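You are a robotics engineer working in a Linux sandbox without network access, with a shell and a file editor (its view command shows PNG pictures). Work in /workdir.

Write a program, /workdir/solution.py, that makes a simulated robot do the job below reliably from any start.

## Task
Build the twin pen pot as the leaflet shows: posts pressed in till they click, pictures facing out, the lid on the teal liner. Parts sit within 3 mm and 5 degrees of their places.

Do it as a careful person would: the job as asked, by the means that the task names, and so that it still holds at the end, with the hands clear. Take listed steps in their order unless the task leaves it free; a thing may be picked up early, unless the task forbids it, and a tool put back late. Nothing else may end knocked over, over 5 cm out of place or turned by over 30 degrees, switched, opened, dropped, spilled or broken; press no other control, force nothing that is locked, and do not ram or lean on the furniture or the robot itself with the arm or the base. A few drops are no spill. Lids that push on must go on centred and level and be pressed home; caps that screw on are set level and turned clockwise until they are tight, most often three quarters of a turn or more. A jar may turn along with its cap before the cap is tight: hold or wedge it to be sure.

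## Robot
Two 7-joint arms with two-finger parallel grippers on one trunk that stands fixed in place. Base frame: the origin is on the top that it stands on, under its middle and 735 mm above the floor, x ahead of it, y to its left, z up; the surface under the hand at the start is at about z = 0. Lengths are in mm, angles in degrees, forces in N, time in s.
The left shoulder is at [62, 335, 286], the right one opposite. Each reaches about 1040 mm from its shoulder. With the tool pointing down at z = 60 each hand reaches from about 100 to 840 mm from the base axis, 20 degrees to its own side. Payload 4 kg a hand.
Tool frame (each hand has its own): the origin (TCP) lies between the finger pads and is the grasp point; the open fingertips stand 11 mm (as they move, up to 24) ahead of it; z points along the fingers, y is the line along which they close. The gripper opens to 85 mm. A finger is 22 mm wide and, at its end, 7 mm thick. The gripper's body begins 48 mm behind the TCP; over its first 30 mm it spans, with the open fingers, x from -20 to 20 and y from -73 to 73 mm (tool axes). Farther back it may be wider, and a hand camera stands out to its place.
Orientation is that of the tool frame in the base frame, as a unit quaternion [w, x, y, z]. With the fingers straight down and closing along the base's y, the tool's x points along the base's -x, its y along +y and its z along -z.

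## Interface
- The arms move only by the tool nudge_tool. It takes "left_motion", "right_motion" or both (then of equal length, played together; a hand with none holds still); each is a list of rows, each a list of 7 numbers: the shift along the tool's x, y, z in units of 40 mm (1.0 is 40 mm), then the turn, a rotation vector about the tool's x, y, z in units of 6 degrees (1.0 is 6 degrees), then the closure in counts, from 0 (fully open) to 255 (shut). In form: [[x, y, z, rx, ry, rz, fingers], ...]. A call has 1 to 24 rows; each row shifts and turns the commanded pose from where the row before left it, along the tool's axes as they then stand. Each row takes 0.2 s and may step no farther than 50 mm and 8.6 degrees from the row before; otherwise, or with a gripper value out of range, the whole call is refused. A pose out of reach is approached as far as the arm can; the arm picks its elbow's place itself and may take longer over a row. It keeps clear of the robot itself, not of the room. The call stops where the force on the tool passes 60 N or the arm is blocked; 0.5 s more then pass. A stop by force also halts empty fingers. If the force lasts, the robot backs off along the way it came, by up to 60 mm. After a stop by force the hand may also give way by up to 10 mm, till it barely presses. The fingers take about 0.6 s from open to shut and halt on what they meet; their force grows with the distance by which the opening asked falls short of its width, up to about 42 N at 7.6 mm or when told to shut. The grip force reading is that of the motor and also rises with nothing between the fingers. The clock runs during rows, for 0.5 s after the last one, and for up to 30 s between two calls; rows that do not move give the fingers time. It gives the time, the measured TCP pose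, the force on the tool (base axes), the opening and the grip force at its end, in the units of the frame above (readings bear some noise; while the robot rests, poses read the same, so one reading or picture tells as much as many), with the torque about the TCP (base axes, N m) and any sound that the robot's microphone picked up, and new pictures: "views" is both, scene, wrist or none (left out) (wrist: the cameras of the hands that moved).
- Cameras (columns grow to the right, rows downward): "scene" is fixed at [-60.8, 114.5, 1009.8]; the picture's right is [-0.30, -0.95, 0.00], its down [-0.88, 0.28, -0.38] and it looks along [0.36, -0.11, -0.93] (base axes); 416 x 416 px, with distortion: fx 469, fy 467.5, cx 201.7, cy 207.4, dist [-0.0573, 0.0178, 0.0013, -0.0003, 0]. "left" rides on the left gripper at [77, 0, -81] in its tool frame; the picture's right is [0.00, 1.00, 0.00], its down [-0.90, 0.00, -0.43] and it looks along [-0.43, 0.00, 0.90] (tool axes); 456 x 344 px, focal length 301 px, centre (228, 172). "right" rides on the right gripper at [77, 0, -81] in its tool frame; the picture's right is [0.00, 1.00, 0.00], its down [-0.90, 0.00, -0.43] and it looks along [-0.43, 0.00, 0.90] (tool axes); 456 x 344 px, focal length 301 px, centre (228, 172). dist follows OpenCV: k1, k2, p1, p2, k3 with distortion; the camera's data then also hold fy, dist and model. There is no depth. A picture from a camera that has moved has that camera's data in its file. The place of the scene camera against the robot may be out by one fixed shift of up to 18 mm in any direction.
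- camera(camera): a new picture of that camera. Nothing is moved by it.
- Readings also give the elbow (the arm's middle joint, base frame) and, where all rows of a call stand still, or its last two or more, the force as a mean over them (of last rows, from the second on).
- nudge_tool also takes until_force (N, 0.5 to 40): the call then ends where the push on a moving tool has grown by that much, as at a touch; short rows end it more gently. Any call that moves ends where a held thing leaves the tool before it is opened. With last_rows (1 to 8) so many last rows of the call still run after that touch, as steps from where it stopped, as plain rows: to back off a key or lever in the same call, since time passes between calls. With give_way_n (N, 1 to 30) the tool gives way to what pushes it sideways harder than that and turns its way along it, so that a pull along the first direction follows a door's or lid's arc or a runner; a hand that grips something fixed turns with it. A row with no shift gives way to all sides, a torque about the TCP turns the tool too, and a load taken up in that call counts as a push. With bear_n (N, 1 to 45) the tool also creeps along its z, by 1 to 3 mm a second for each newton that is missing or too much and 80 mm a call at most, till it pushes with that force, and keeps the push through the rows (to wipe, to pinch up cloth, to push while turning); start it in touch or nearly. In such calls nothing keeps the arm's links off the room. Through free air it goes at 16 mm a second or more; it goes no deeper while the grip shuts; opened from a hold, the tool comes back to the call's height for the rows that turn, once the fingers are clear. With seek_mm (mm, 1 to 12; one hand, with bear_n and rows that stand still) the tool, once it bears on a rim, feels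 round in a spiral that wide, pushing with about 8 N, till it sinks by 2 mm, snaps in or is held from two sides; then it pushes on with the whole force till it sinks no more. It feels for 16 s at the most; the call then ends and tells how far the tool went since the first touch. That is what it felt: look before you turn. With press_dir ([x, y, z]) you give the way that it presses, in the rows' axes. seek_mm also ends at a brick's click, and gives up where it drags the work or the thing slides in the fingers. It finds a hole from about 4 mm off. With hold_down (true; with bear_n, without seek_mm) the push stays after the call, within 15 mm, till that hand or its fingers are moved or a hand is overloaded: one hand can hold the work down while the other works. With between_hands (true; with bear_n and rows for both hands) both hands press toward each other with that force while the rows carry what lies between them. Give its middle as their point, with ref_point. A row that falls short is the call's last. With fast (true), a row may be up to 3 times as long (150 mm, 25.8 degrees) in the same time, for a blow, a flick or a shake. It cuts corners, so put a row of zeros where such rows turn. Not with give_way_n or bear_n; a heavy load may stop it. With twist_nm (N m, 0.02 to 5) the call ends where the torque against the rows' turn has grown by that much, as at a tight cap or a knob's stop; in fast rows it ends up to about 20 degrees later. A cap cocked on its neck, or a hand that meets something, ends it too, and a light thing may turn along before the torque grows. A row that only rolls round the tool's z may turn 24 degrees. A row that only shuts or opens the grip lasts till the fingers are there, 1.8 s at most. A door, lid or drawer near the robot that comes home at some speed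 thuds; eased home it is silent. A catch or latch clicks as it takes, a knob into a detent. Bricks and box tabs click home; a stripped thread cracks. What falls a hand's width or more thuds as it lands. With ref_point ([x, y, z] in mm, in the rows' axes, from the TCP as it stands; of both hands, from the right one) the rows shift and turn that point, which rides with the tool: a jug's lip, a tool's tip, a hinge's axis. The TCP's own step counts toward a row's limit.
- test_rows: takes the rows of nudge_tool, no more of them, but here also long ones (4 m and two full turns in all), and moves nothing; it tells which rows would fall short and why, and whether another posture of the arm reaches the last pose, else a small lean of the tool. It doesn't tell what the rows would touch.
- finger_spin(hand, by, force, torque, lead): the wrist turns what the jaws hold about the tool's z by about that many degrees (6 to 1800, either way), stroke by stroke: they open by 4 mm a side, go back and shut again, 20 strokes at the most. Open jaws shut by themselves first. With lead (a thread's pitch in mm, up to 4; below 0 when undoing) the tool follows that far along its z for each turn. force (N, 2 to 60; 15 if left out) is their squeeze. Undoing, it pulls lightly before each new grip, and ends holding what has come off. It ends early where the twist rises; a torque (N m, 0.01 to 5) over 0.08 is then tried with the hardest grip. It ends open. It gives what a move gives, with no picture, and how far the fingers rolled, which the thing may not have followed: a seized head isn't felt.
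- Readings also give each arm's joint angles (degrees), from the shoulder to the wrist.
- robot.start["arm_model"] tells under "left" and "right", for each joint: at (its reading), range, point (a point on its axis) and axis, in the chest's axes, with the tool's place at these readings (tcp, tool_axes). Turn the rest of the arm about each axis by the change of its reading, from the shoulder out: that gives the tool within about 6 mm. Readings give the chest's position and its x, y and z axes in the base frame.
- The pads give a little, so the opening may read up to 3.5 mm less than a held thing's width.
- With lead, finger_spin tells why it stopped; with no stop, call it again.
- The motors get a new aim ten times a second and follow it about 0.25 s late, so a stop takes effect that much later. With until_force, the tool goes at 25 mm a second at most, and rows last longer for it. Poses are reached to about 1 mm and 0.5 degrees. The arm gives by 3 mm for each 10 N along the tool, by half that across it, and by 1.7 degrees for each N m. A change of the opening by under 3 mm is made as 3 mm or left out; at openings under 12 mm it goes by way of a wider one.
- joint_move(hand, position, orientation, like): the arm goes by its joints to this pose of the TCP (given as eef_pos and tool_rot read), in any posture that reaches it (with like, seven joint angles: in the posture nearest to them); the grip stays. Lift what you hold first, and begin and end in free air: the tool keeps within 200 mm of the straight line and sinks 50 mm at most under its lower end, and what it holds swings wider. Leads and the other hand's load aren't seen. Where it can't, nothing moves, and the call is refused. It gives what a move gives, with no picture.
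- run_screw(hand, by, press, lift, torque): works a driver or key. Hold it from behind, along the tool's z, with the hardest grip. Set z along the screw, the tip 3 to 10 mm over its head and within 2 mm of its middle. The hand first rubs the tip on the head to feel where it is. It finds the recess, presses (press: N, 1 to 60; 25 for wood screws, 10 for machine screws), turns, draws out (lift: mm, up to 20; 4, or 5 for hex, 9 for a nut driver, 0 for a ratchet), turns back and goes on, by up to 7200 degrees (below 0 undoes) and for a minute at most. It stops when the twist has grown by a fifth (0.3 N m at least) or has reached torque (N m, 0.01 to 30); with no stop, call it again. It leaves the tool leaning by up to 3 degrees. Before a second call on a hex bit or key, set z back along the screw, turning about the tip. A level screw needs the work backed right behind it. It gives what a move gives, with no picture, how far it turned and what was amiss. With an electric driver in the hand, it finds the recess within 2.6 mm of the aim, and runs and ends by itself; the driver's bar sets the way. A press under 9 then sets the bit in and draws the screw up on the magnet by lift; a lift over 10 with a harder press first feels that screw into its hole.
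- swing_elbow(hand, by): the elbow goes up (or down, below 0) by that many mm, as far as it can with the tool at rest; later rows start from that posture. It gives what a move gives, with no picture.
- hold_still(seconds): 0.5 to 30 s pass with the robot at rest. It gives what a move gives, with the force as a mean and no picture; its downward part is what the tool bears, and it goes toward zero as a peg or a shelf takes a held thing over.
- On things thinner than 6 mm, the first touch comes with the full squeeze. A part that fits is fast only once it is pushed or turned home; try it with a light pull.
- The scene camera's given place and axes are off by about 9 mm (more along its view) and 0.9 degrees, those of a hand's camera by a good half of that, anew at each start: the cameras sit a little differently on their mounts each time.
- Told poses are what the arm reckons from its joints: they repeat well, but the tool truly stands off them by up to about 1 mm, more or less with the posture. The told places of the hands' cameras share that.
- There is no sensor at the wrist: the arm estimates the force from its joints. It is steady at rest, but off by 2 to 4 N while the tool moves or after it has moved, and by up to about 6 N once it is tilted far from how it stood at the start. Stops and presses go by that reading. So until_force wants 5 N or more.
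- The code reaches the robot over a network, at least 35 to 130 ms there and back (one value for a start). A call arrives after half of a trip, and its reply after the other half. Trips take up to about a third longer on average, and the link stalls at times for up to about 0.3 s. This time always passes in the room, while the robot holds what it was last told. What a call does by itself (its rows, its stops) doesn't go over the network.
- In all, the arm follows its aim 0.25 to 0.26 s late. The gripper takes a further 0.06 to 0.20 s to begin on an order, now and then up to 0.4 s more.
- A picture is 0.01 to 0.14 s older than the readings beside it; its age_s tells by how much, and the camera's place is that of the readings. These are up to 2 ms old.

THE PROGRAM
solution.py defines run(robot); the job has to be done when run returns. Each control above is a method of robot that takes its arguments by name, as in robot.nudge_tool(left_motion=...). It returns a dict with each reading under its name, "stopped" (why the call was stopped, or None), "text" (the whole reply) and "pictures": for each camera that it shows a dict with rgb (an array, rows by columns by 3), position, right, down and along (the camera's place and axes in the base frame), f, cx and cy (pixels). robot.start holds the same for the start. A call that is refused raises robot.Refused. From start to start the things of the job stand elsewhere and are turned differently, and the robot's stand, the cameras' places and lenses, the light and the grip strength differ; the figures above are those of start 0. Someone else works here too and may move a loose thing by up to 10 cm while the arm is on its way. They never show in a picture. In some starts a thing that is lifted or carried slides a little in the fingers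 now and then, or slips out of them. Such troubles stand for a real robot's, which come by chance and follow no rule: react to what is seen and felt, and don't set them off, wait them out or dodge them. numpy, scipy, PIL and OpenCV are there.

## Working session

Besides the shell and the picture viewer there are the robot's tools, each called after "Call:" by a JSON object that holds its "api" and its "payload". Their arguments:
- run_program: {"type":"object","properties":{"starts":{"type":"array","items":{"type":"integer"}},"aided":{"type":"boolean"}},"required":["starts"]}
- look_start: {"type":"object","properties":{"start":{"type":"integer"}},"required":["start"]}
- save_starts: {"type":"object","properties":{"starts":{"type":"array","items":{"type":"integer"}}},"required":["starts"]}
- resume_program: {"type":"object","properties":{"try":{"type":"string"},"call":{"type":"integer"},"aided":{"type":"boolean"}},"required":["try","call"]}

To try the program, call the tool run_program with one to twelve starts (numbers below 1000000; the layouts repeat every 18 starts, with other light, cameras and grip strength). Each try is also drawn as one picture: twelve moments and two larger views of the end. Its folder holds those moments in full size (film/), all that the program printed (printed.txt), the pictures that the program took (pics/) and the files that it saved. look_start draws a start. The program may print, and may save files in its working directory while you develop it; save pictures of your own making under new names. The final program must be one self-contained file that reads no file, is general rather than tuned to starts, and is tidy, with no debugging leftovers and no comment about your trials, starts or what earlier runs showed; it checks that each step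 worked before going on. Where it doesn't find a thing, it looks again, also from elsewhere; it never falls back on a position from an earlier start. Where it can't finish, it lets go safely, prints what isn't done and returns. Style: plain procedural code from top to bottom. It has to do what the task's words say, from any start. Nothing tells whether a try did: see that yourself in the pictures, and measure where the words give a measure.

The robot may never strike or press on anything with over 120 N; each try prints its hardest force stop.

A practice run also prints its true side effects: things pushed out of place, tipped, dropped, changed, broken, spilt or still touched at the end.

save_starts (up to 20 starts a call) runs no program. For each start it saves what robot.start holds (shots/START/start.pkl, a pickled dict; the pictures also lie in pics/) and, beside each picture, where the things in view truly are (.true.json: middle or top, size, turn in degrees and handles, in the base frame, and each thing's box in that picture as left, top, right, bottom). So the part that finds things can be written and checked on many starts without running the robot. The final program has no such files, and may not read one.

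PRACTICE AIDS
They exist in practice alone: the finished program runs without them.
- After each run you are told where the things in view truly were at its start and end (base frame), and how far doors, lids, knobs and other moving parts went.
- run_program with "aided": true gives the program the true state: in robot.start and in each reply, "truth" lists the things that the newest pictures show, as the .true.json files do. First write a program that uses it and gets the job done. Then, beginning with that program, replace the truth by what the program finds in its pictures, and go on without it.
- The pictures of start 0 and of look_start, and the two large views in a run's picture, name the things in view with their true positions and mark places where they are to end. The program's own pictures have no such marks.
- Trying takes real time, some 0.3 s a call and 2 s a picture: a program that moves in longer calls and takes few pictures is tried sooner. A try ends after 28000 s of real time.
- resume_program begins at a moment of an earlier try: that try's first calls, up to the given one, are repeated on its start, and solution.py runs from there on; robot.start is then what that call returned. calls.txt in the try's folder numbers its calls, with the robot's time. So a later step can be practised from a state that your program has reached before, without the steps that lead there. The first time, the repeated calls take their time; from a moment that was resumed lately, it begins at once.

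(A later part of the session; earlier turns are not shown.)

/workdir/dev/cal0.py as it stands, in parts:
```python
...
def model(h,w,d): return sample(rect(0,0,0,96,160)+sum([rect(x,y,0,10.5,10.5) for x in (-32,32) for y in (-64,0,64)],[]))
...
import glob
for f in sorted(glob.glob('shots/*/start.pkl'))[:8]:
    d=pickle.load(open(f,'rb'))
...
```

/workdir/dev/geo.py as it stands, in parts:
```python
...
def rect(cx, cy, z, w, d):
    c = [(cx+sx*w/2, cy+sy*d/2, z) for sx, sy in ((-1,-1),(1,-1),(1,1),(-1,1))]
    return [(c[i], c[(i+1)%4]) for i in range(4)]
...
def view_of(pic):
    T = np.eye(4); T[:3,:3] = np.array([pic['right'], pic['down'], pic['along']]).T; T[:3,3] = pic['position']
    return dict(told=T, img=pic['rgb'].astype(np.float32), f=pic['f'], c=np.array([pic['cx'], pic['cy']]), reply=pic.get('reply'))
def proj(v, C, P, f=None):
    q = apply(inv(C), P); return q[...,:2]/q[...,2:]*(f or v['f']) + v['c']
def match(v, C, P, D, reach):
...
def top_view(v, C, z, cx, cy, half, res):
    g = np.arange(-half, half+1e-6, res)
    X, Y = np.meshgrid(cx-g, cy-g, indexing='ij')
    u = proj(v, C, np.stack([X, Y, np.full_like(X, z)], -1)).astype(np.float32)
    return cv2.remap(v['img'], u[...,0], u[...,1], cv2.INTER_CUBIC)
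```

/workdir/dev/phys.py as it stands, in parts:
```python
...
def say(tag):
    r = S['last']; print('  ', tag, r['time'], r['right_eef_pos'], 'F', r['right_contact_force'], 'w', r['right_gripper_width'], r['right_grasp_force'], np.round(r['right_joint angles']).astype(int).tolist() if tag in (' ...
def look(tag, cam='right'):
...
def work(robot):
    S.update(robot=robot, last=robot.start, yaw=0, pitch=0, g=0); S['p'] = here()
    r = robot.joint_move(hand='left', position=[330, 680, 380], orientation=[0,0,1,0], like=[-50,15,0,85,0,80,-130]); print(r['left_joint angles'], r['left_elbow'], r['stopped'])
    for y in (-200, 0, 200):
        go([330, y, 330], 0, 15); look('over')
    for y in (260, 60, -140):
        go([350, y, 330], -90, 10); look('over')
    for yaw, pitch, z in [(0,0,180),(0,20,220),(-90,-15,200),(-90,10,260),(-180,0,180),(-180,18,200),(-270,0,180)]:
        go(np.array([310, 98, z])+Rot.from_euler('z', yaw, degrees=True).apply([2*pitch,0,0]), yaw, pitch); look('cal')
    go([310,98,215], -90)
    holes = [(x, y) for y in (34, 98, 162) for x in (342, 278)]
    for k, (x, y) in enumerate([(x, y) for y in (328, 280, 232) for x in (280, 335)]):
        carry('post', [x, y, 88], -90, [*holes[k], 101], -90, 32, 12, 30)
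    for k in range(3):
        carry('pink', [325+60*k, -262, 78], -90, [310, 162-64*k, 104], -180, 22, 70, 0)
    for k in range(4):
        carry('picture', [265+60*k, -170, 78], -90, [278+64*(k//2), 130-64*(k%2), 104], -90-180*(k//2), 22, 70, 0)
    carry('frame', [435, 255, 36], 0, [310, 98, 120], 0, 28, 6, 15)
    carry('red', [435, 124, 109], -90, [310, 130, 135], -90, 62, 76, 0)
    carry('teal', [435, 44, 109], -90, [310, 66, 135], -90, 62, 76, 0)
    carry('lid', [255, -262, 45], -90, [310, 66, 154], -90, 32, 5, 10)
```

```bash
cd /workdir; head -34 runs/008_start0/printed.txt | cut -c1-150 | sed 's/stopped in row//; s/(right hand): the force on the tool changed by as much as was asked.*//'; grep -A6 "^frame" runs/008_start0/printed.txt;  python3 - <<'EOF'
import pickle
L=pickle.load(open('runs/008_start0/log.pkl','rb'))
last={}
for i,p in enumerate(L):
    for t in p['truth']:
        if 'liner' in t['name'] or 'plinth' in t['name']:
            k=(t['centre'],t['yaw'],t['tilt'])
            if last.get(t['name'])!=k: print(i,p['part'],p['tag'],t['name'],k); last[t['name']]=k
print(len(L))
EOF
```

```text
[-44.0, 17.6, 12.8, 72.2, -3.9, 90.7, -124.0] [149.0, 422.9, 687.0] None
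post [280, 328, 88] [342, 34, 101]
   settle off [-0.7  1.3 -0.7]
   down 54.8 [279.9, 327.1, 88.5] F [0.4, 1.0, 1.8] w 31.7 0.0 
   grip 56.4 [280.0, 327.1, 88.4] F [0.4, 0.9, 1.8] w 16.1 42.1 [76, 66, 18, 36, -17, 80, 25]
      truth lifted [280.0, 328.0, 180.0] -90.0 0 tcp [280.  327.2 214.6]
      truth above [342.0, 34.0, 83.0] -90.0 0 tcp [342.2  33.3 117.9]
   mouth 74.0 [342.2, 34.1, 107.0] F [-0.4, 0.0, 2.8] w 16.1 42.2 
      75.4 [342.4, 34.6, 102.7] [' 3 
   in 75.4 [342.4, 34.6, 102.7] F [-0.6, -0.5, 2.7] w 16.1 41.4 [64, 35, 18, 101, -14, 46, 51]
      79.0 [342.7, 34.6, 101.1] ['heard: snap']
   press 79.0 [342.7, 34.6, 101.1] F [-3.2, -6.2, 28.1] w 16.1 41.8 
   open 80.6 [342.6, 35.1, 101.1] F [-0.7, 0.0, 2.4] w 31.9 0.0 
   up 82.7 [341.7, 33.7, 156.1] F [0.6, 2.0, 0.0] w 31.9 0.1 
      truth done [342.0, 35.0, 67.0] -90.0 0 tcp [341.7  33.7 156.1]
post [335, 328, 88] [278, 34, 101]
   settle off [ -0.4 -17.2  -0.5]
   down 98.1 [335.3, 328.1, 88.2] F [-0.7, -0.3, 0.5] w 31.9 0.1 
   grip 99.5 [335.4, 328.0, 88.0] F [-0.7, -0.3, 0.5] w 16.1 41.9 [70, 71, 18, 23, -17, 86, 27]
      truth lifted [280.0, 280.0, 54.0] -90.0 0 tcp [334.8 326.7 169.9]
   settle off [  1.1   5.4 -37.9]
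   settle off [-0.1 -6.5 -9.5]
      truth above [343.0, 34.0, 67.0] -89.0 0 tcp [277.3  34.  118.6]
   mouth 117.8 [278.7, 34.1, 106.1] F [-0.1, 0.1, 1.2] w 16.1 41.9 
   in 119.4 [278.6, 34.2, 94.8] F [0.6, 1.3, 1.9] w 16.1 41.7 [72, 32, 19, 109, -15, 41, 46]
   press 123.5 [278.8, 34.6, 81.2] F [0.6, 1.0, 6.3] w 16.1 41.5 
   open 125.1 [278.8, 34.6, 81.2] F [1.1, 1.6, 1.3] w 31.9 0.1 
   up 127.4 [278.9, 33.7, 154.7] F [0.3, 2.5, -0.1] w 31.9 0.0 
      truth done [343.0, 34.0, 67.0] -89.0 0 tcp [278.9  33.7 154.7]
post [280, 280, 88] [342, 98, 101]
   down 141.7 [280.1, 280.3, 87.8] F [0.6, -0.1, 2.8] w 31.9 0.1 
   grip 143.1 [280.1, 280.4, 88.1] F [0.6, 0.0, 3.1] w 16.1 42.0 [77, 58, 18, 55, -16, 69, 29]
      truth lifted [280.0, 279.0, 180.0] -90.0 0 tcp [280.4 279.3 214.3]
   settle off [ 0.5  1.  -1.5]
frame [435, 255, 36] [310, 98, 120]
   settle off [0.2 1.5 1.4]
   down 566.0 [434.9, 255.1, 35.8] F [-1.3, 0.0, 2.6] w 28.1 0.1 
   grip 567.5 [434.9, 255.1, 36.1] F [-1.5, -0.3, 2.2] w 15.6 42.1 [51, 71, -25, 38, 24, 74, 114]
      truth lifted [435.0, 254.0, 203.0] -90.0 0 tcp [434.3 254.1 215. ]
   settle off [-0.9 -0.9 -1.8]
      truth above [310.0, 98.0, 122.0] -89.0 16 tcp [310.6  97.8 131. ]
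0 None over pen pot plinth ([310.0, 98.0, 22.0], -90.0, 0)
0 None over red liner ([435.0, 124.0, 53.0], -90.0, 0)
0 None over teal liner ([435.0, 44.0, 53.0], -90.0, 0)
0 None over liner lid ([255.0, -262.0, 21.0], -90.0, 0)
17 post done pen pot plinth ([310.0, 99.0, 22.0], -90.0, 0)
21 post above pen pot plinth ([310.0, 97.0, 22.0], -89.0, 0)
32 post done pen pot plinth ([310.0, 98.0, 22.0], -90.0, 0)
47 pink done pen pot plinth ([310.0, 99.0, 22.0], -90.0, 0)
77 picture done pen pot plinth ([310.0, 99.0, 22.0], -89.0, 0)
81 frame above red liner ([447.0, 127.0, 53.0], -98.0, 0)
82 frame done pen pot plinth ([310.0, 100.0, 22.0], -89.0, 0)
84 red held red liner ([457.0, 128.0, 55.0], -90.0, 0)
85 red lifted red liner ([457.0, 127.0, 161.0], -90.0, 0)
86 red above red liner ([332.0, 132.0, 163.0], -90.0, 0)
87 red done red liner ([332.0, 132.0, 155.0], -89.0, 1)
88 teal hover red liner ([480.0, 56.0, 32.0], 55.0, 90)
88 teal hover teal liner ([439.0, 26.0, 53.0], -123.0, 0)
89 teal held pen pot plinth ([311.0, 100.0, 22.0], -89.0, 0)
89 teal held red liner ([480.0, 66.0, 32.0], 58.0, 90)
89 teal held teal liner ([452.0, 24.0, 53.0], -111.0, 0)
90 teal stop teal liner ([452.0, 21.0, 53.0], -111.0, 0)
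92
```

View /workdir/runs/008_start0/film.png

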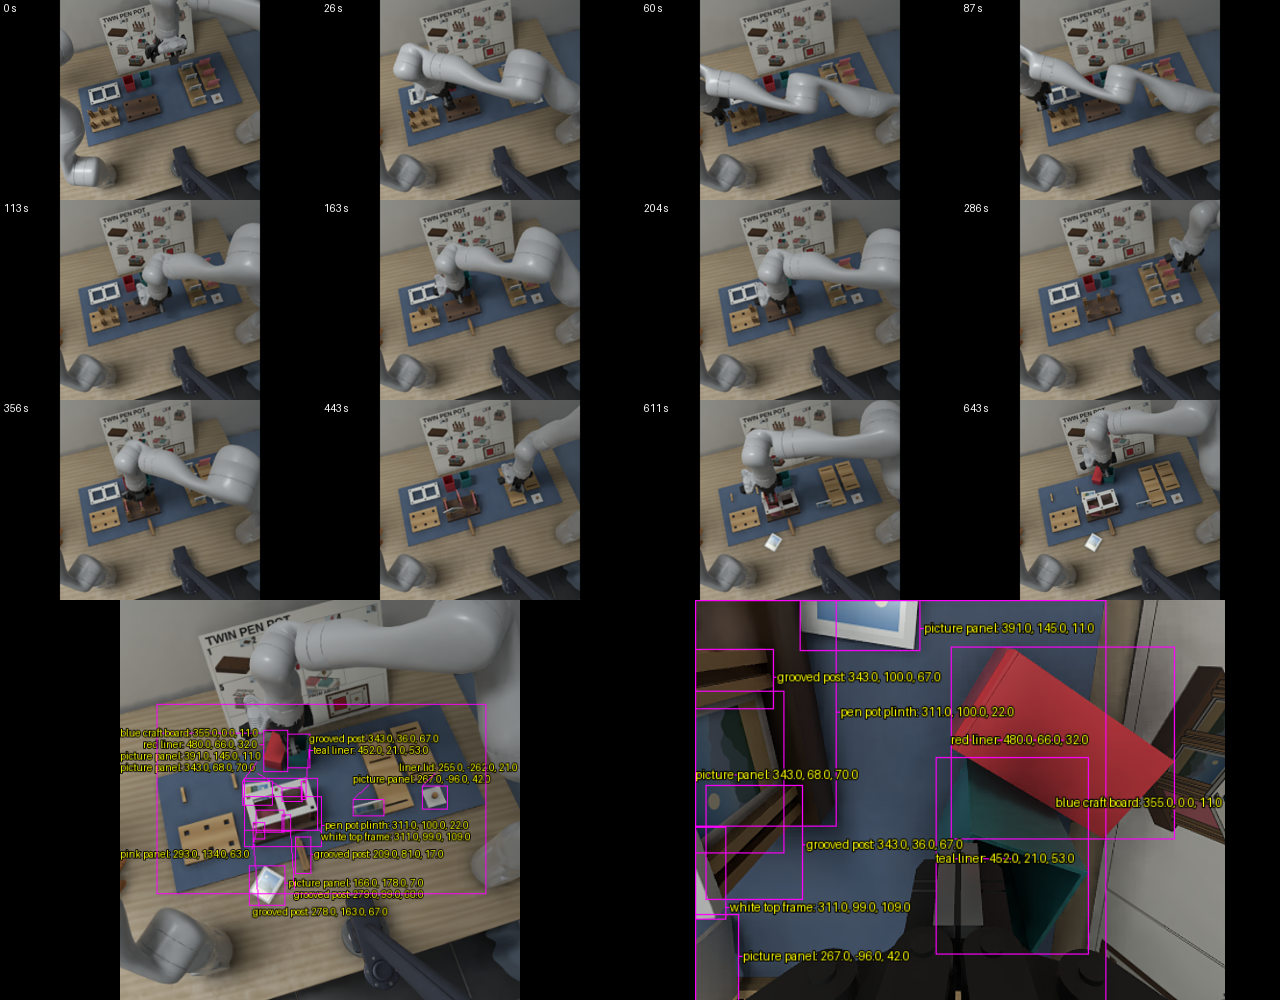

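```bash
cd /workdir; cat > dev/m1.py <<'EOF'
import pickle,sys; sys.path.insert(0,'dev')
from geo import *
L=pickle.load(open('runs/008_start0/log.pkl','rb')); D=pickle.load(open('dev/D0.pkl','rb'))
def tv(pic,z,cx,cy,half,step,gain=1.6):
    v=view_of(pic); res=half/220
    im=np.clip(top_view(v,v['told']@D,z-.54,cx+.29,cy,half,res)*gain,0,255).astype(np.uint8)[:440,:440,::-1].copy()
    for k in np.arange(-(half//step)*step,half,step):
        p=int(round((k+half)/res)); 
        for q in np.arange(-(half//step)*step,half,step): cv2.circle(im,(p,int(round((q+half)/res))),1,(0,255,0) if k or q else (0,0,255),-1)
    return im
P=lambda n,r=5:pickle.load(open(f'runs/00{r}_start0/{n}.pkl','rb'))
a=[tv(P('down'),92,280,280,12,2,1.3),tv(P('above2'),92,335,232,12,2,1.3),tv(P('down'),92,280,232,12,2,2.4)]
fr=[p for p in L if p['part']=='frame']
im=cv2.resize(np.clip(P('side')['rgb'][150:210,200:260,::-1]*2.,0,255).astype(np.uint8),(440,440),interpolation=cv2.INTER_CUBIC)
im2=cv2.resize(np.clip(P('above')['rgb'][140:190,203:253,::-1]*2.,0,255).astype(np.uint8),(440,440),interpolation=cv2.INTER_CUBIC)
im3=cv2.resize(np.clip(P('side5')['rgb'][110:200,15:105,::-1]*1.5,0,255).astype(np.uint8),(440,440),interpolation=cv2.INTER_CUBIC)
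cv2.imwrite('pics/a.png',np.vstack([np.hstack(a),np.hstack([im,im2,im3])]))
idx=[i for i,p in enumerate(L) if (p['part'],p['tag']) in [('frame','hover'),('frame','held'),('frame','done')]]+[39-2,38,40-1+1]
print([(i,p['part'],p['tag']) for i,p in enumerate(L) if p['tag']=='hover'])
ims=[L[i]['rgb'][:,:,::-1] for i in (43,44,46,78,79,61)]
cv2.imwrite('pics/b.png',cv2.convertScaleAbs(np.vstack([np.hstack(ims[:3]),np.hstack(ims[3:])]),alpha=1.3))
EOF
python3 dev/m1.py
```

```text
[(13, 'post', 'hover'), (18, 'post', 'hover'), (23, 'post', 'hover'), (28, 'post', 'hover'), (33, 'post', 'hover'), (38, 'post', 'hover'), (43, 'pink', 'hover'), (48, 'pink', 'hover'), (53, 'pink', 'hover'), (58, 'picture', 'hover'), (63, 'picture', 'hover'), (68, 'picture', 'hover'), (73, 'picture', 'hover'), (78, 'frame', 'hover'), (83, 'red', 'hover'), (88, 'teal', 'hover')]
```

View /workdir/pics/a.png

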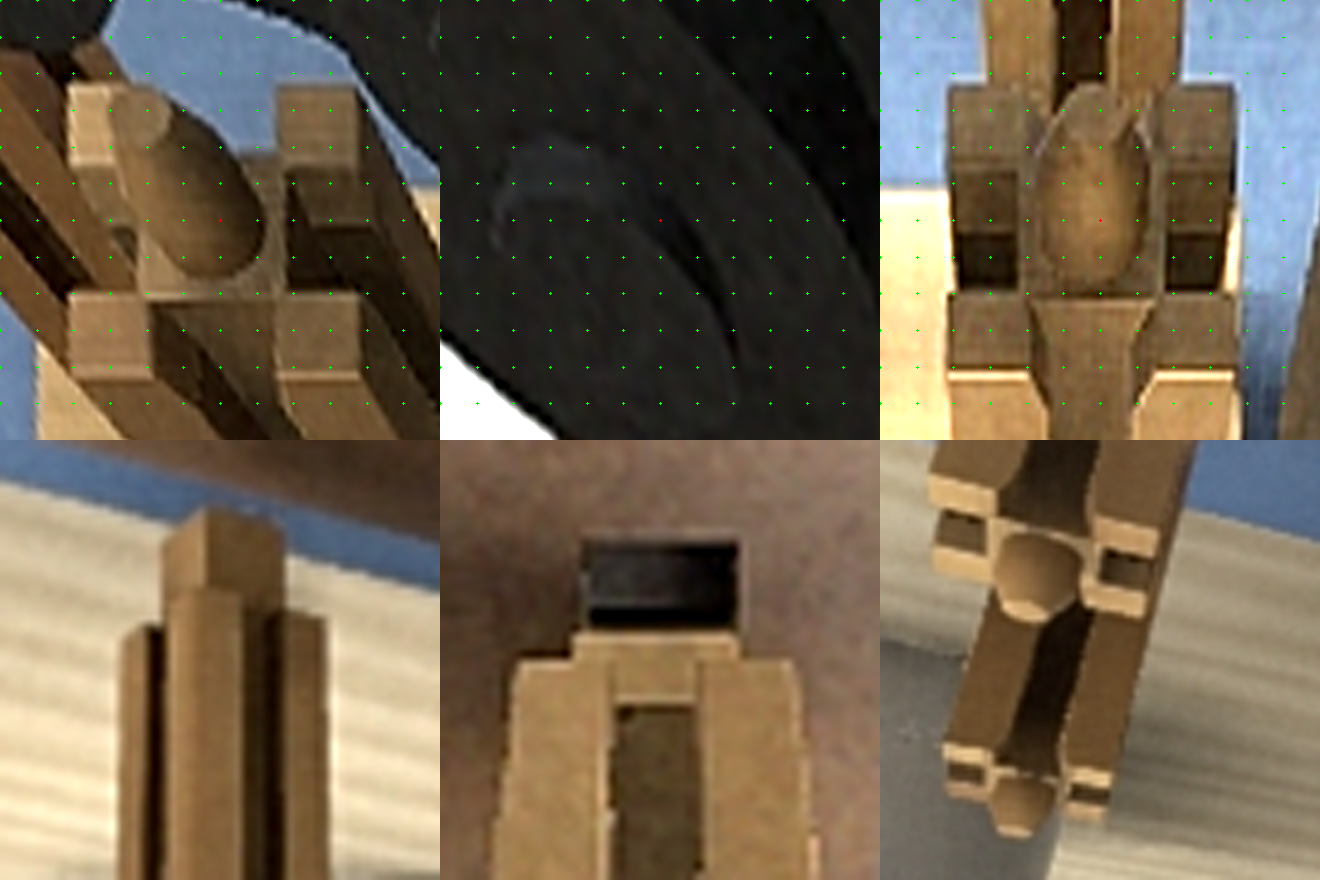

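View /workdir/pics/b.png

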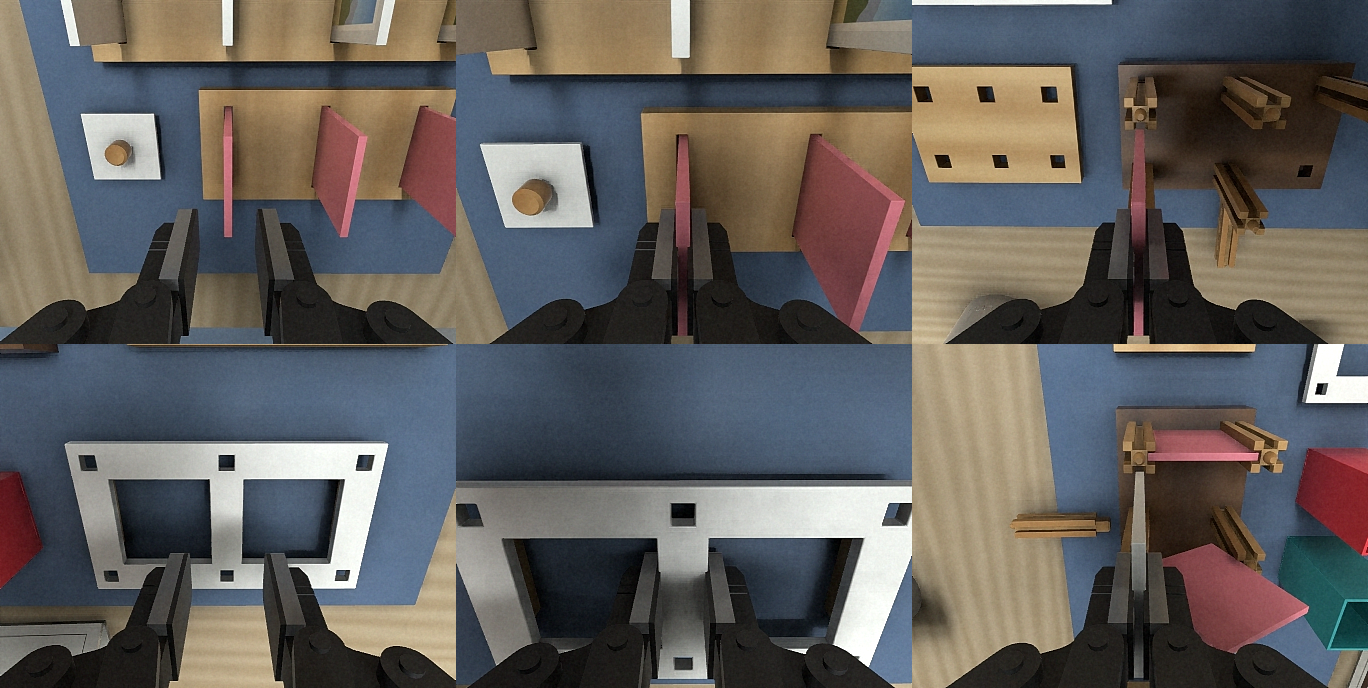

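```bash
cd /workdir
cat > dev/m2.py <<'EOF'
import pickle,sys,glob; sys.path.insert(0,'dev')
from geo import *
np.set_printoptions(precision=2,suppress=True,linewidth=150)
L=pickle.load(open('runs/008_start0/log.pkl','rb')); D=pickle.load(open('dev/D0.pkl','rb'))
P=lambda n,r=4:pickle.load(open(f'runs/00{r}_start0/{n}.pkl','rb'))
def circ(z,r): 
    c=[(r*np.cos(a),r*np.sin(a),z) for a in np.linspace(0,2*np.pi,17)]; return list(zip(c,c[1:]))
def fit(pics,model,x0):
    V=[view_of(p) for p in pics]; x=np.array(x0,float)
    def pts(x):
        E=np.array(model(x)); t=np.linspace(.2,.8,7)[None,:,None]
        d=E[:,1]-E[:,0]
        return (E[:,:1]+t*d[:,None]).reshape(-1,3)+[x[0],x[1],0], np.repeat(d/np.linalg.norm(d,axis=1)[:,None],7,0)
    for reach in (4,3,2,1.5,1.5):
        M=[match(v,v['told']@D,*pts(x),reach) for v in V]
        s=least_squares(lambda x:np.concatenate([((proj(v,v['told']@D,pts(x)[0])-q)*n).sum(1)[ok] for v,(ok,q,n) in zip(V,M)]),x,loss='cauchy',f_scale=.4); x=s.x
    print(x,np.median(abs(s.fun)))
lid=[L[43],L[44],P('pan2'),P('pan3'),L[48],L[58]]
fit(lid,lambda x:rect(0,0,x[2],x[3],x[3]),[255,-262,17,46])
fit(lid[:5],lambda x:circ(x[2],x[3]),[255,-262,33,6.5])
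fr=[L[78],L[2],L[3],L[79]]
fit(fr,lambda x:rect(0,0,x[2],82,146)+rect(0,32,x[2],x[3],x[3])+rect(0,-32,x[2],x[3],x[3])+sum([rect(a,b,x[2],x[4],x[4]) for a in (-32,32) for b in (-64,0,64)],[]),[435,255,27,48,7.5])
fit([P('liners'),L[1],L[4]],lambda x:rect(0,0,x[2],x[3],x[3])+rect(0,0,x[2],x[4],x[4]),[435,44,96.5,46,42])
pts=dict(mat=(380,-60,9),plinth=(320,70,35),red=(412,124,50),teal=(412,44,50),pink=(443,-262,50),frame=(435,190,27),rack=(355,-170,19))
out={k:[] for k in pts}
for f in glob.glob('shots/*/start.pkl'):
    v=view_of(pickle.load(open(f,'rb'))['pictures']['right'])
    for k,p in pts.items():
        u=proj(v,v['told'],np.array(p,float)).round().astype(int)
        if 2<u[0]<453 and 2<u[1]<230:
            c=np.median(v['img'][u[1]-1:u[1]+2,u[0]-1:u[0]+2].reshape(-1,3),0)+4
            out[k].append([np.log(c[0]/c[1]),np.log(c[2]/c[1]),c.mean()])
for k,o in out.items(): print(k,len(o),*np.percentile(o,[0,10,50,90,100],axis=0).T)
cv2.imwrite('pics/a.png',np.hstack([cv2.resize(L[44]['rgb'][130:240,20:150,::-1],None,fx=4,fy=4),cv2.resize(cv2.imread('shots/10/pics/000_scene.png')[325:380,215:275],None,fx=8,fy=8,interpolation=cv2.INTER_CUBIC)]))
EOF
python3 dev/m2.py
```

```text
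[ 254.63 -262.18   17.68   46.56] 0.24074031281695912
[ 255.05 -261.8    31.47    7.15] 0.30103821817742105
[435.2  255.3   26.19  48.18   7.55] 0.27473405597790224
[434.9   44.1   97.52  42.25  42.25] 0.19991113969109342
mat 28 [-0.23 -0.21 -0.17 -0.13 -0.1 ] [0.09 0.15 0.19 0.23 0.27] [61.   69.5  80.5  92.43 99.33]
plinth 27 [0.08 0.13 0.17 0.2  0.26] [-0.23 -0.18 -0.13 -0.08 -0.05] [ 60.    64.2   73.67  93.73 104.67]
red 28 [0.77 0.94 1.02 1.1  1.18] [0.03 0.11 0.17 0.21 0.25] [42.67 48.57 62.33 72.53 80.33]
teal 28 [-0.89 -0.87 -0.76 -0.72 -0.6 ] [-0.07  0.    0.03  0.07  0.1 ] [42.   46.17 59.   70.1  73.33]
pink 19 [0.54 0.55 0.58 0.62 0.65] [-0.14 -0.07 -0.03  0.02  0.05] [49.33 58.93 75.33 87.27 93.67]
frame 27 [-0.15  0.    0.06  0.37  0.96] [-0.15 -0.08 -0.04  0.04  0.22] [ 44.33  88.13 154.67 188.2  193.  ]
rack 27 [0.18 0.18 0.23 0.26 0.32] [-0.5  -0.44 -0.39 -0.33 -0.3 ] [59.67 65.   74.33 87.   91.  ]
```

View /workdir/pics/a.png

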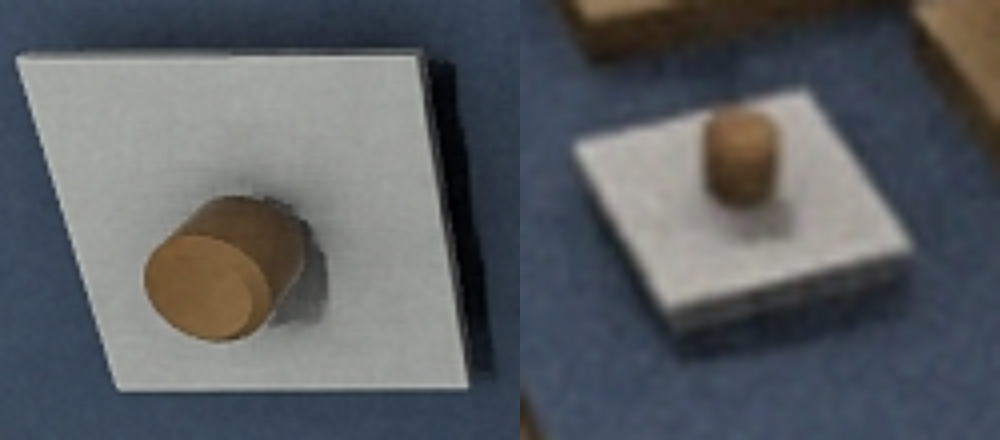

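```bash
cd /workdir; mkdir -p src; cat > src/a_parts.py <<'EOF'
"""Builds the twin pen pot: posts, pink panels, picture panels, top frame, liners, lid.

Each part is found by matching its known shape to the pictures of the hand cameras, which are
first calibrated on the plinth. Lengths are in mm, angles in degrees, poses are 4 x 4 matrices.
"""
import itertools

import cv2
import numpy as np
from numpy.linalg import inv, norm
from scipy.optimize import least_squares
from scipy.spatial import cKDTree
from scipy.spatial.transform import Rotation


# ---------------------------------------------------------------- poses

def pose_of(shift=(0, 0, 0), turn=(0, 0, 0)):
    pose = np.eye(4)
    pose[:3, :3] = cv2.Rodrigues(np.radians(np.array(turn, float)))[0]
    pose[:3, 3] = shift
    return pose


def at(x=0, y=0, z=0, yaw=0):
    return pose_of((x, y, z), (0, 0, yaw))


def pitched(angle):
    return pose_of(turn=(0, angle, 0))


def turn_of(pose):
    return Rotation.from_matrix(pose[:3, :3]).as_rotvec(degrees=True)


def apply(pose, points):
    return np.asarray(points) @ pose[:3, :3].T + pose[:3, 3]


def apart(a, b):
    """The distance and the angle between two poses."""
    return norm(a[:3, 3] - b[:3, 3]), norm(turn_of(inv(a) @ b))


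# ---------------------------------------------------------------- the kit

def box(x, y, low, high, size_x, size_y):
    return [(x - size_x / 2, y - size_y / 2, low), (x + size_x / 2, y + size_y / 2, high)]


def loop(corners):
    return list(zip(corners, corners[1:] + corners[:1]))


def rim(x, y, z, size_x, size_y):
    return loop([(x + a * size_x / 2, y + b * size_y / 2, z) for a, b in CORNERS])


def wires(low, high, size_x, size_y):
    """The twelve edges of a box."""
    under, over = rim(0, 0, low, size_x, size_y), rim(0, 0, high, size_x, size_y)
    return under + over + [(a[0], b[0]) for a, b in zip(under, over)]


def shape_of(edges, solids):
    """Points along the edges of a part, with the boxes that it is made of."""
    points, ways, weights = [], [], []
    for a, b in np.array(edges, float):
        length = norm(b - a)
        count = max(3, int(length / 2.5))
        margin = min(0.3, 1.5 / length)
        points += [a + t * (b - a) for t in np.linspace(margin, 1 - margin, count)]
        ways += [(b - a) / length] * count
        weights += [(3 / count) ** 0.5] * count
    solids = np.array(solids, float)
    return dict(points=np.array(points), ways=np.array(ways), weights=np.array(weights), solids=solids,
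                bounds=np.array([solids[:, 0].min(0), solids[:, 1].max(0)]))


def post_shape():
    side = [((8, -8, 70), (8, -3.5, 70)), ((8, 3.5, 70), (8, 8, 70)), ((4, -3.5, 70), (4, 3.5, 70)),
            ((8, 8, 0), (8, 8, 70)), ((5, -5, -12), (5, 5, -12)), ((5, 5, -12), (5, 5, 0))]
    for s in (-1, 1):
        side += [((4, 3.5 * s, 70), (8, 3.5 * s, 70)), ((8, 2.4 * s, 0), (8, 2.4 * s, 66)),
                 ((8, 2.4 * s, 0), (8, 8 * s, 0))]
    edges = [apply(at(yaw=yaw), edge) for yaw in (0, 90, 180, 270) for edge in side]
    solids = [box(0, 0, -12, 0, 10, 10), box(0, 0, 0, 70, 8, 8), box(0, 0, 70, 73, 6, 6),
              box(0, 0, 73, 75.5, 4.5, 4.5)]
    for a, b in CORNERS:
        solids += [box(5.2 * a, 5.2 * b, 0, 66, 5.6, 5.6), box(5.75 * a, 5.75 * b, 65, 70, 4.5, 4.5)]
    return shape_of(edges, solids)


CORNERS = [(-1, -1), (1, -1), (1, 1), (-1, 1)]
HOLES = [(x, y) for y in (-64, 0, 64) for x in (32, -32)]
PLINTH = shape_of(wires(-26, 0, 96, 160) + [e for x, y in HOLES for e in rim(x, y, 0, 10.4, 10.4)],
                  [box(0, 0, -26, 0, 96, 160)])
PANEL = shape_of(wires(0, 69, 55, 4), [box(0, 0, 0, 69, 55, 4)])
FRAME = shape_of(wires(0, 6, 82, 146) + [e for x, y in HOLES for e in rim(x, y, 6, 7.5, 7.5)]
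                 + [e for y in (-32, 32) for z in (0, 6) for e in rim(0, y, z, 48, 48)],
                 [box(x, 0, 0, 6, 17, 146) for x in (-32.5, 32.5)]
                 + [box(0, y, 0, 6, 82, 17 if y else 16) for y in (-64.5, 0, 64.5)])
LINER = shape_of(wires(0, 88, 46, 46) + rim(0, 0, 88, 42, 42),
                 [box(x, 0, 0, 88, 2, 46) for x in (-22, 22)] + [box(0, y, 0, 88, 46, 2) for y in (-22, 22)]
                 + [box(0, 0, 0, 2, 46, 46)])
LID = shape_of(wires(0, 3, 46, 46), [box(0, 0, -6, 0, 41, 41), box(0, 0, 0, 3, 46, 46), box(0, 0, 3, 18.5, 15, 15)])

# A part's origin lies in the face that it rests on in the pot (the plinth's in its top), and the
# fingers close along its y. face: the level of its top face; rest: its origin over the mat as laid
# out; repeat: the turn after which it looks the same; width: between the fingers; hold: the level
# of the TCP; travel: from where it meets its seat to where it is home.
KIT = {
    "plinth": dict(PLINTH, colour="brown", face=0, rest=26, repeat=180),
    "post": dict(post_shape(), colour="wood", face=70, rest=13, repeat=90, width=16, hold=66, travel=12),
    "pink panel": dict(PANEL, colour="pink", face=69, rest=0, repeat=180, width=4, hold=75, travel=70),
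    "picture panel": dict(PANEL, colour="white", face=69, rest=0, repeat=180, width=4, hold=75, travel=70),
    "top frame": dict(FRAME, colour="white", face=6, rest=12, repeat=180, width=16, hold=18, travel=5.5),
    "teal liner": dict(LINER, colour="teal", face=88, rest=0, repeat=90, width=46, hold=98.5, travel=76),
    "red liner": dict(LINER, colour="red", face=88, rest=0, repeat=90, width=46, hold=98.5, travel=76),
    "lid": dict(LID, colour="white", face=3, rest=6, repeat=90, width=14, hold=29, travel=6),
}

# Ranges of log(red / green), of log(blue / green) and of the brightness over the picture's median.
COLOURS = {
    "brown": [(0.03, 0.6), (-0.5, 0.08), (0.2, 1.9)],
    "wood": [(0.08, 0.55), (-0.85, -0.14), (0.5, 9)],
    "pink": [(0.3, 0.8), (-0.17, 0.3), (0.5, 9)],
    "white": [(-0.13, 0.14), (-0.18, 0.14), (1.05, 9)],
    "teal": [(-2.5, -0.35), (-0.2, 0.2), (0.1, 9)],
    "red": [(0.68, 3), (-0.25, 0.5), (0.1, 9)],
}

# The leaflet's steps: which part goes where on the plinth. A panel's picture is on its +y face.
STEPS = ([("post", at(x, y)) for x, y in HOLES]
         + [("pink panel", at(0, y)) for y in (64, 0, -64)]
         + [("picture panel", at(x, y, 0, -90 * np.sign(x))) for x in (-32, 32) for y in (32, -32)]
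         + [("top frame", at(z=70)), ("teal liner", at(0, -32, 0, 90)), ("red liner", at(0, 32, 0, 90)),
            ("lid", at(0, -32, 88))])


# ---------------------------------------------------------------- the hands

SIDE = {"left": 1, "right": -1}
DOWN = pitched(180)


def finger_reach(opening):
    """How far the fingertips stand ahead of the TCP."""
    return np.sqrt(57 ** 2 - (opening / 2 - 5) ** 2) - 33


def finger_solids(opening):
    tip, inner = finger_reach(opening), opening / 2
    layers = [(0, 8, 12, 0.8), (6, 19, 10, -5), (8, 26, 17, -28), (12, 60, 21, -42)]
    return np.array([box(0, s * (inner + (a + b) / 2), -48, tip + end, 2 * half, b - a)
                     for s in (-1, 1) for a, b, half, end in layers])

EOF
cat > src/c_vision.py <<'EOF'

# ---------------------------------------------------------------- seeing

def view_of(reply, hand):
    picture = reply["pictures"][hand]
    told = at(*picture["position"])
    told[:3, :3] = np.array([picture["right"], picture["down"], picture["along"]]).T
    return dict(hand=hand, told=told, tool=tool_pose(reply, hand), image=picture["rgb"].astype(np.float32),
                f=picture["f"], centre=np.array([picture["cx"], picture["cy"]]),
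                fingers=finger_solids(reply[hand + "_gripper_width"]))


def camera_of(job, view):
    return view["told"] @ job["mount"][view["hand"]]


def project(view, camera, points):
    local = (points - camera[:3, 3]) @ camera[:3, :3]
    return local[..., :2] / np.maximum(local[..., 2:], 1) * view["f"] + view["centre"]


def sample(image, pixels, how=cv2.INTER_LINEAR):
    return cv2.remap(image, pixels.astype(np.float32), None, how, borderMode=cv2.BORDER_REPLICATE)


def in_picture(view, pixels):
    return ((pixels > 3) & (pixels < np.array(view["image"].shape[1::-1]) - 4)).all(-1)


def hidden(eye, points, pose, solids):
    """Which points lie behind one of the boxes, seen from the eye."""
    back = inv(pose)
    eye = apply(back, eye)
    rays = (apply(back, points) - eye)[:, None] + 1e-9
    a, b = (solids[:, 0] + 0.02 - eye) / rays, (solids[:, 1] - 0.02 - eye) / rays
    enter, leave = np.minimum(a, b).max(-1), np.maximum(a, b).min(-1)
    return ((enter < leave) & (enter < 1) & (leave > 0)).any(1)


def visible(job, view, kind, pose, others):
    """The indices of a part's edge points that a view shows."""
    camera = camera_of(job, view)
    points = apply(pose, KIT[kind]["points"])
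    keep = np.flatnonzero(in_picture(view, project(view, camera, points)))
    screens = [(pose, KIT[kind]["solids"]), (view["tool"], view["fingers"])]
    for where, solids in screens + [(p, KIT[k]["solids"]) for k, p in others]:
        keep = keep[~hidden(camera[:3, 3], points[keep], where, solids)]
    return keep


def colour_mask(view, colour):
    image = cv2.GaussianBlur(view["image"], (0, 0), 0.8) + 4
    light = image.mean(2)
    measures = np.log(image[..., 0] / image[..., 1]), np.log(image[..., 2] / image[..., 1]), light / np.median(light)
    return np.all([(m > low) & (m < high) for m, (low, high) in zip(measures, COLOURS[colour])], 0).astype(np.float32)


def edge_field(image):
    """Cosine and sine of twice the direction across the edge at each pixel, fading where there is none."""
    smooth = cv2.GaussianBlur(np.log(image + 25), (0, 0), 0.7)
    du, dv = cv2.Sobel(smooth, cv2.CV_32F, 1, 0) / 8, cv2.Sobel(smooth, cv2.CV_32F, 0, 1) / 8
    uu, vv, uv = (du * du).sum(2), (dv * dv).sum(2), (du * dv).sum(2)
    return np.dstack([uu - vv, 2 * uv]) / (uu + vv + 0.06 ** 2)[..., None]


def free_of_fingers(job, view):
    camera = camera_of(job, view)
    mask = np.ones(view["image"].shape[:2], np.float32)
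    for solid in view["fingers"]:
        corners = project(view, camera, apply(view["tool"], list(itertools.product(*solid.T))))
        cv2.fillConvexPoly(mask, cv2.convexHull(corners.astype(np.int32)), 0)
    return cv2.erode(mask, np.ones((5, 5)))


def plan_view(job, views, colour, grid):
    """Edges and colour of several views, laid over each other on a level grid."""
    total, weight = 0, 1e-3
    for view in views:
        camera = camera_of(job, view)
        pixels = project(view, camera, grid)
        trust = (sample(free_of_fingers(job, view), pixels) * in_picture(view, pixels)
                 * (300 / norm(grid - camera[:3, 3], axis=2)) ** 3)
        layers = np.dstack([edge_field(sample(view["image"], pixels)), sample(colour_mask(view, colour), pixels)])
        total, weight = total + layers * trust[..., None], weight + trust
    return (total / weight[..., None]).astype(np.float32)


def search(job, views, kind, lying, area, count=1):
    """The best places in an area for a part that lies so over the base's origin, as (score, pose)."""
    part = KIT[kind]
    points, ways = apply(lying, part["points"]), part["ways"] @ lying[:3, :3].T
    level = points[:, 2].max()
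    top = points[:, 2] > level - 0.1
    spots = (points[top, 0] + 1j * points[top, 1])
    across = -(ways[top, 0] + 1j * ways[top, 1]) ** 2 * part["weights"][top] / part["weights"][top].sum()
    faces = np.array([x + 1j * y for low, high in np.sort(apply(lying, part["solids"]), axis=1)
                      if abs(high[2] - level) < 0.1
                      for x in np.arange(low[0] + 1, high[0], 2) for y in np.arange(low[1] + 1, high[1], 2)])
    cell = 2.0 if abs(spots).max() > 60 else 1.0
    radius = int(abs(spots).max() / cell) + 2
    margin = radius * cell
    xs, ys = (np.arange(low - margin, high + margin, cell) for low, high in np.transpose(area))
    layers = plan_view(job, views, part["colour"], np.dstack(np.meshgrid(xs, ys, [level])))
    best, best_yaw = np.zeros((2, len(ys), len(xs)))
    repeat = part["repeat"] if abs(lying[2, 2]) > 0.99 else 360
    for yaw in np.linspace(0, repeat, int(repeat * radius / 90), endpoint=False):
        spin = np.exp(1j * np.radians(yaw))
        marks = [(spots, (across * spin ** 2).real), (spots, (across * spin ** 2).imag), (faces, 1 / len(faces))]
        answers = []
        for layer, (where, value) in enumerate(marks):
            cells = np.round(where * spin / cell) + radius * (1 + 1j)
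            stencil = np.zeros((2 * radius + 1, 2 * radius + 1), np.float32)
            np.add.at(stencil, (cells.imag.astype(int), cells.real.astype(int)), value)
            answers.append(cv2.filter2D(layers[..., layer], -1, stencil, borderType=cv2.BORDER_CONSTANT))
        score = (answers[0] + answers[1]) * np.minimum(answers[2] / 0.7, 1)
        best_yaw[score > best] = yaw
        best = np.maximum(best, score)
    found = []
    for _ in range(count):
        row, column = np.unravel_index(best.argmax(), best.shape)
        found.append((best[row, column], at(xs[column], ys[row], 0, best_yaw[row, column]) @ lying))
        cv2.circle(best, (int(column), int(row)), int(max(radius * 1.3, 22)), 0, -1)
    return found


def match_edges(job, view, kind, pose, others, reach):
    """Looks across each visible edge of a part for the picture's edge, within reach (pixels)."""
    part, camera = KIT[kind], camera_of(job, view)
    keep = visible(job, view, kind, pose, others)
    points = part["points"][keep]
    pixels = project(view, camera, apply(pose, points))
    along = project(view, camera, apply(pose, points + 0.1 * part["ways"][keep])) - pixels
    along /= norm(along, axis=1, keepdims=True) + 1e-12
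    across = along[:, ::-1] * [1, -1]
    match = dict(view=view, points=points, pixels=pixels, across=across, weights=part["weights"][keep],
                 found=np.zeros(len(keep), bool))
    if not len(keep):
        return match
    a, b = cKDTree(pixels).query_pairs(4, output_type="ndarray").T
    gap = abs(((pixels[a] - pixels[b]) * across[a]).sum(1))
    merged = (abs((along[a] * along[b]).sum(1)) > 0.95) & (gap > 0.05) & (gap < 2)
    match["weights"][np.r_[a[merged], b[merged]]] *= 0.05
    steps = np.arange(-reach - 1, reach + 1.1, 0.5)
    line = pixels[:, None] + steps[:, None] * across[:, None]
    profile = sum(sample(view["image"], line + s * along[:, None], cv2.INTER_CUBIC) for s in (-1, 0, 1)) / 3
    slope = norm(profile[:, 2:] - profile[:, :-2], axis=2)
    before, here, after = slope[:, :-2], slope[:, 1:-1], slope[:, 2:]
    peaks = here * ((here >= before) & (here > after) & (here > 6)) * np.exp(-(steps[2:-2] / reach) ** 2)
    pick = np.arange(len(keep)), peaks.argmax(1)
    bend = np.minimum(before[pick] - 2 * here[pick] + after[pick], -1e-3)
    match["found"] = peaks[pick] > 0
    offset = (steps[2:-2][pick[1]] + 0.25 * (before[pick] - after[pick]) / bend) * match["found"]
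    match["pixels"] = pixels + offset[:, None] * across
    return match


def misfit(match, camera, pose):
    """How far, in pixels, each edge point lies from the edge that was found for it."""
    pixels = project(match["view"], camera, apply(pose, match["points"]))
    return ((pixels - match["pixels"]) * match["across"]).sum(1)


def penalty(match, camera, pose):
    """Least-squares terms for the misfit, in which stray matches count for little."""
    error = misfit(match, camera, pose) / 0.4
    return np.sign(error) * np.sqrt(np.log1p(error ** 2) * match["weights"]) * match["found"]


def agreement(job, matches, pose):
    """The share of a part's visible edges that the pictures confirm."""
    good = sum(m["weights"][m["found"] & (abs(misfit(m, camera_of(job, m["view"]), pose)) < 0.9)].sum()
               for m in matches)
    return good / (sum(m["weights"].sum() for m in matches) + 1)


def refine(job, views, kind, guess, slack, others=(), reaches=(4, 2.5, 1.5), pivot=None):
    """Fits a part's edges to the views. slack: the likely shifts and turns at the pivot. Gives pose, agreement."""
    pivot = guess if pivot is None else pivot
    arm = inv(pivot) @ guess
    change = np.zeros(6)

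    def moved(x):
        return pivot @ pose_of(x[:3], x[3:]) @ arm

    def terms(x):
        pose = moved(x)
        return np.concatenate([x / slack] + [penalty(m, camera_of(job, m["view"]), pose) for m in matches])

    for reach in reaches:
        matches = [match_edges(job, view, kind, moved(change), others, reach) for view in views]
        change = least_squares(terms, change, max_nfev=25, xtol=1e-4).x
    return moved(change), agreement(job, matches, moved(change))

EOF
cat > src/b_motion.py <<'EOF'

def tool_pose(reply, hand):
    w, x, y, z = reply[hand + "_tool_rot"]
    return pose_of(reply[hand + "_eef_pos"], Rotation.from_quat([x, y, z, w]).as_rotvec(degrees=True))

EOF
cat > dev/lib.py <<'EOF'
import glob,pickle,time
for _f in sorted(glob.glob('/workdir/src/*.py')): exec(compile(open(_f).read(),_f,'exec'))
np.set_printoptions(precision=2,suppress=True,linewidth=170)
def old_view(p,hand='right'):
    r=dict(p['reply']); r['pictures']={hand:p}; return view_of(r,hand)
def fmt(T): return '['+' '.join('%.2f'%x for x in T[:3,3])+' | '+' '.join('%.1f'%x for x in Rotation.from_matrix(T[:3,:3]).as_euler('xyz',degrees=True))+']'
def draw(job,view,things,sc=2,others=(),fingers=False,gain=1.3):
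    im=cv2.resize(np.clip(view['image'][:,:,::-1]*gain,0,255).astype(np.uint8),None,fx=sc,fy=sc,interpolation=cv2.INTER_CUBIC)
    for i,(k,T) in enumerate(things):
        keep=visible(job,view,k,T,list(others)+things[:i]+things[i+1:])
        for u in project(view,camera_of(job,view),apply(T,KIT[k]['points'][keep])):
            x,y=((u+.5)*sc).astype(int); im[y,x]=(0,255,0)
    if fingers:
        m=cv2.resize(free_of_fingers(job,view),None,fx=sc,fy=sc).astype(np.uint8)
        cv2.drawContours(im,cv2.findContours(m,cv2.RETR_LIST,cv2.CHAIN_APPROX_NONE)[0],-1,(0,0,255),1)
    return im
def sheet(ims,cols,name='pics/a.png'):
    ims=list(ims)
    while len(ims)%cols: ims.append(ims[0]*0)
    cv2.imwrite('/workdir/'+name,np.vstack([np.hstack(ims[i:i+cols]) for i in range(0,len(ims),cols)]))
EOF
cat > dev/t1.py <<'EOF'
exec(open('dev/lib.py').read())
L=pickle.load(open('runs/008_start0/log.pkl','rb')); job=dict(mount=dict(right=pickle.load(open('dev/D0.pkl','rb'))))
V=[old_view(p) for p in L]
area=[(130,-430),(540,430)]
for kind,n in [('plinth',1),('post',6),('pink panel',3),('picture panel',4),('top frame',1),('teal liner',1),('red liner',1),('lid',1)]:
    t=time.time(); f=search(job,V[:6],kind,at(z=8.5+KIT[kind]['rest']),area,n+2)
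    print(kind,'%.1fs'%(time.time()-t),[(round(float(s),2),*T[:2,3].astype(int).tolist(),int(turn_of(T)[2])) for s,T in f])
for i,kind,xy in [(13,'post',(280,328)),(23,'post',(280,280)),(28,'post',(335,280)),(33,'post',(280,232)),(38,'post',(335,232)),(43,'pink panel',(325,-262)),(48,'pink panel',(385,-262)),(58,'picture panel',(265,-170)),(63,'picture panel',(325,-170)),(78,'top frame',(435,255)),(83,'red liner',(447,127)),(16,'plinth',(310,98))]:
    t=time.time(); f=search(job,[V[i]],kind,at(z=8.5+KIT[kind]['rest']),np.array(xy)+[[-10],[10]],1)
    T,a=refine(job,[V[i]],kind,f[0][1],[3,3,.3,.1,.1,3])
    print(kind,xy,'%.2f'%f[0][0],fmt(T),'%.2f %.1fs'%(a,time.time()-t))
sheet([draw(job,V[i],[('plinth',at(310.3,98,34.5))],1,fingers=True,gain=2) for i in (0,13,16,44,46,83)],3)
EOF
python3 dev/t1.py
```

```text
plinth 1.9s [(0.82, 310, 98, 0), (0.28, 310, 226, 0), (0.18, 378, -176, 89)]
post 0.8s [(0.69, 335, 280, 0), (0.67, 280, 328, 0), (0.64, 335, 328, 0), (0.63, 280, 280, 0), (0.62, 280, 232, 0), (0.6, 335, 232, 0), (0.23, 311, 427, 29), (0.13, 421, -203, 0)]
pink panel 2.9s [(0.81, 445, -263, 89), (0.81, 325, -263, 89), (0.79, 385, -263, 89), (0.23, 439, 148, 0), (0.19, 326, -226, 86)]
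picture panel 2.9s [(0.86, 265, -170, 89), (0.84, 325, -170, 89), (0.84, 445, -171, 89), (0.81, 385, -171, 89), (0.46, 546, 65, 71), (0.46, 564, -162, 93)]
top frame 1.6s [(0.84, 436, 254, 0), (0.24, 576, -144, 175), (0.14, 582, -32, 0)]
teal liner 2.0s [(0.85, 435, 44, 0), (0.14, 435, 87, 0), (0.12, 391, 42, 0)]
red liner 2.0s [(0.89, 435, 124, 0), (0.11, 435, 80, 0), (0.11, 391, 125, 0)]
lid 2.0s [(0.92, 255, -263, 0), (0.38, 554, -223, 2), (0.35, 549, -64, 2)]
post (280, 328) 0.59 [280.63 328.45 21.19 | -0.0 0.0 -0.3] 0.96 0.0s
post (280, 280) 0.56 [280.56 280.03 21.15 | -0.1 0.0 -0.4] 0.96 0.0s
post (335, 280) 0.49 [335.60 280.16 21.33 | -0.0 0.0 -0.6] 0.91 0.0s
post (280, 232) 0.57 [280.68 232.39 21.38 | -0.1 0.0 0.1] 0.94 0.0s
post (335, 232) 0.63 [335.57 232.16 21.38 | 0.0 0.0 -0.4] 0.94 0.0s
pink panel (325, -262) 0.81 [325.29 -262.04 8.26 | -0.0 0.0 89.9] 0.81 0.2s
pink panel (385, -262) 0.80 [385.21 -262.00 8.34 | 0.0 0.0 89.8] 0.88 0.2s
picture panel (265, -170) 0.75 [264.92 -169.66 8.39 | 0.0 -0.0 89.8] 0.84 0.2s
picture panel (325, -170) 0.77 [325.25 -169.94 8.33 | -0.0 -0.0 89.8] 0.87 0.2s
top frame (435, 255) 0.75 [435.29 255.36 20.17 | -0.0 -0.1 -0.1] 0.99 0.3s
red liner (447, 127) 0.89 [447.41 127.87 9.21 | 0.1 0.2 82.0] 0.99 0.1s
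plinth (310, 98) 0.31 [310.68 98.04 34.46 | -0.0 0.0 -0.1] 0.90 0.4s
```

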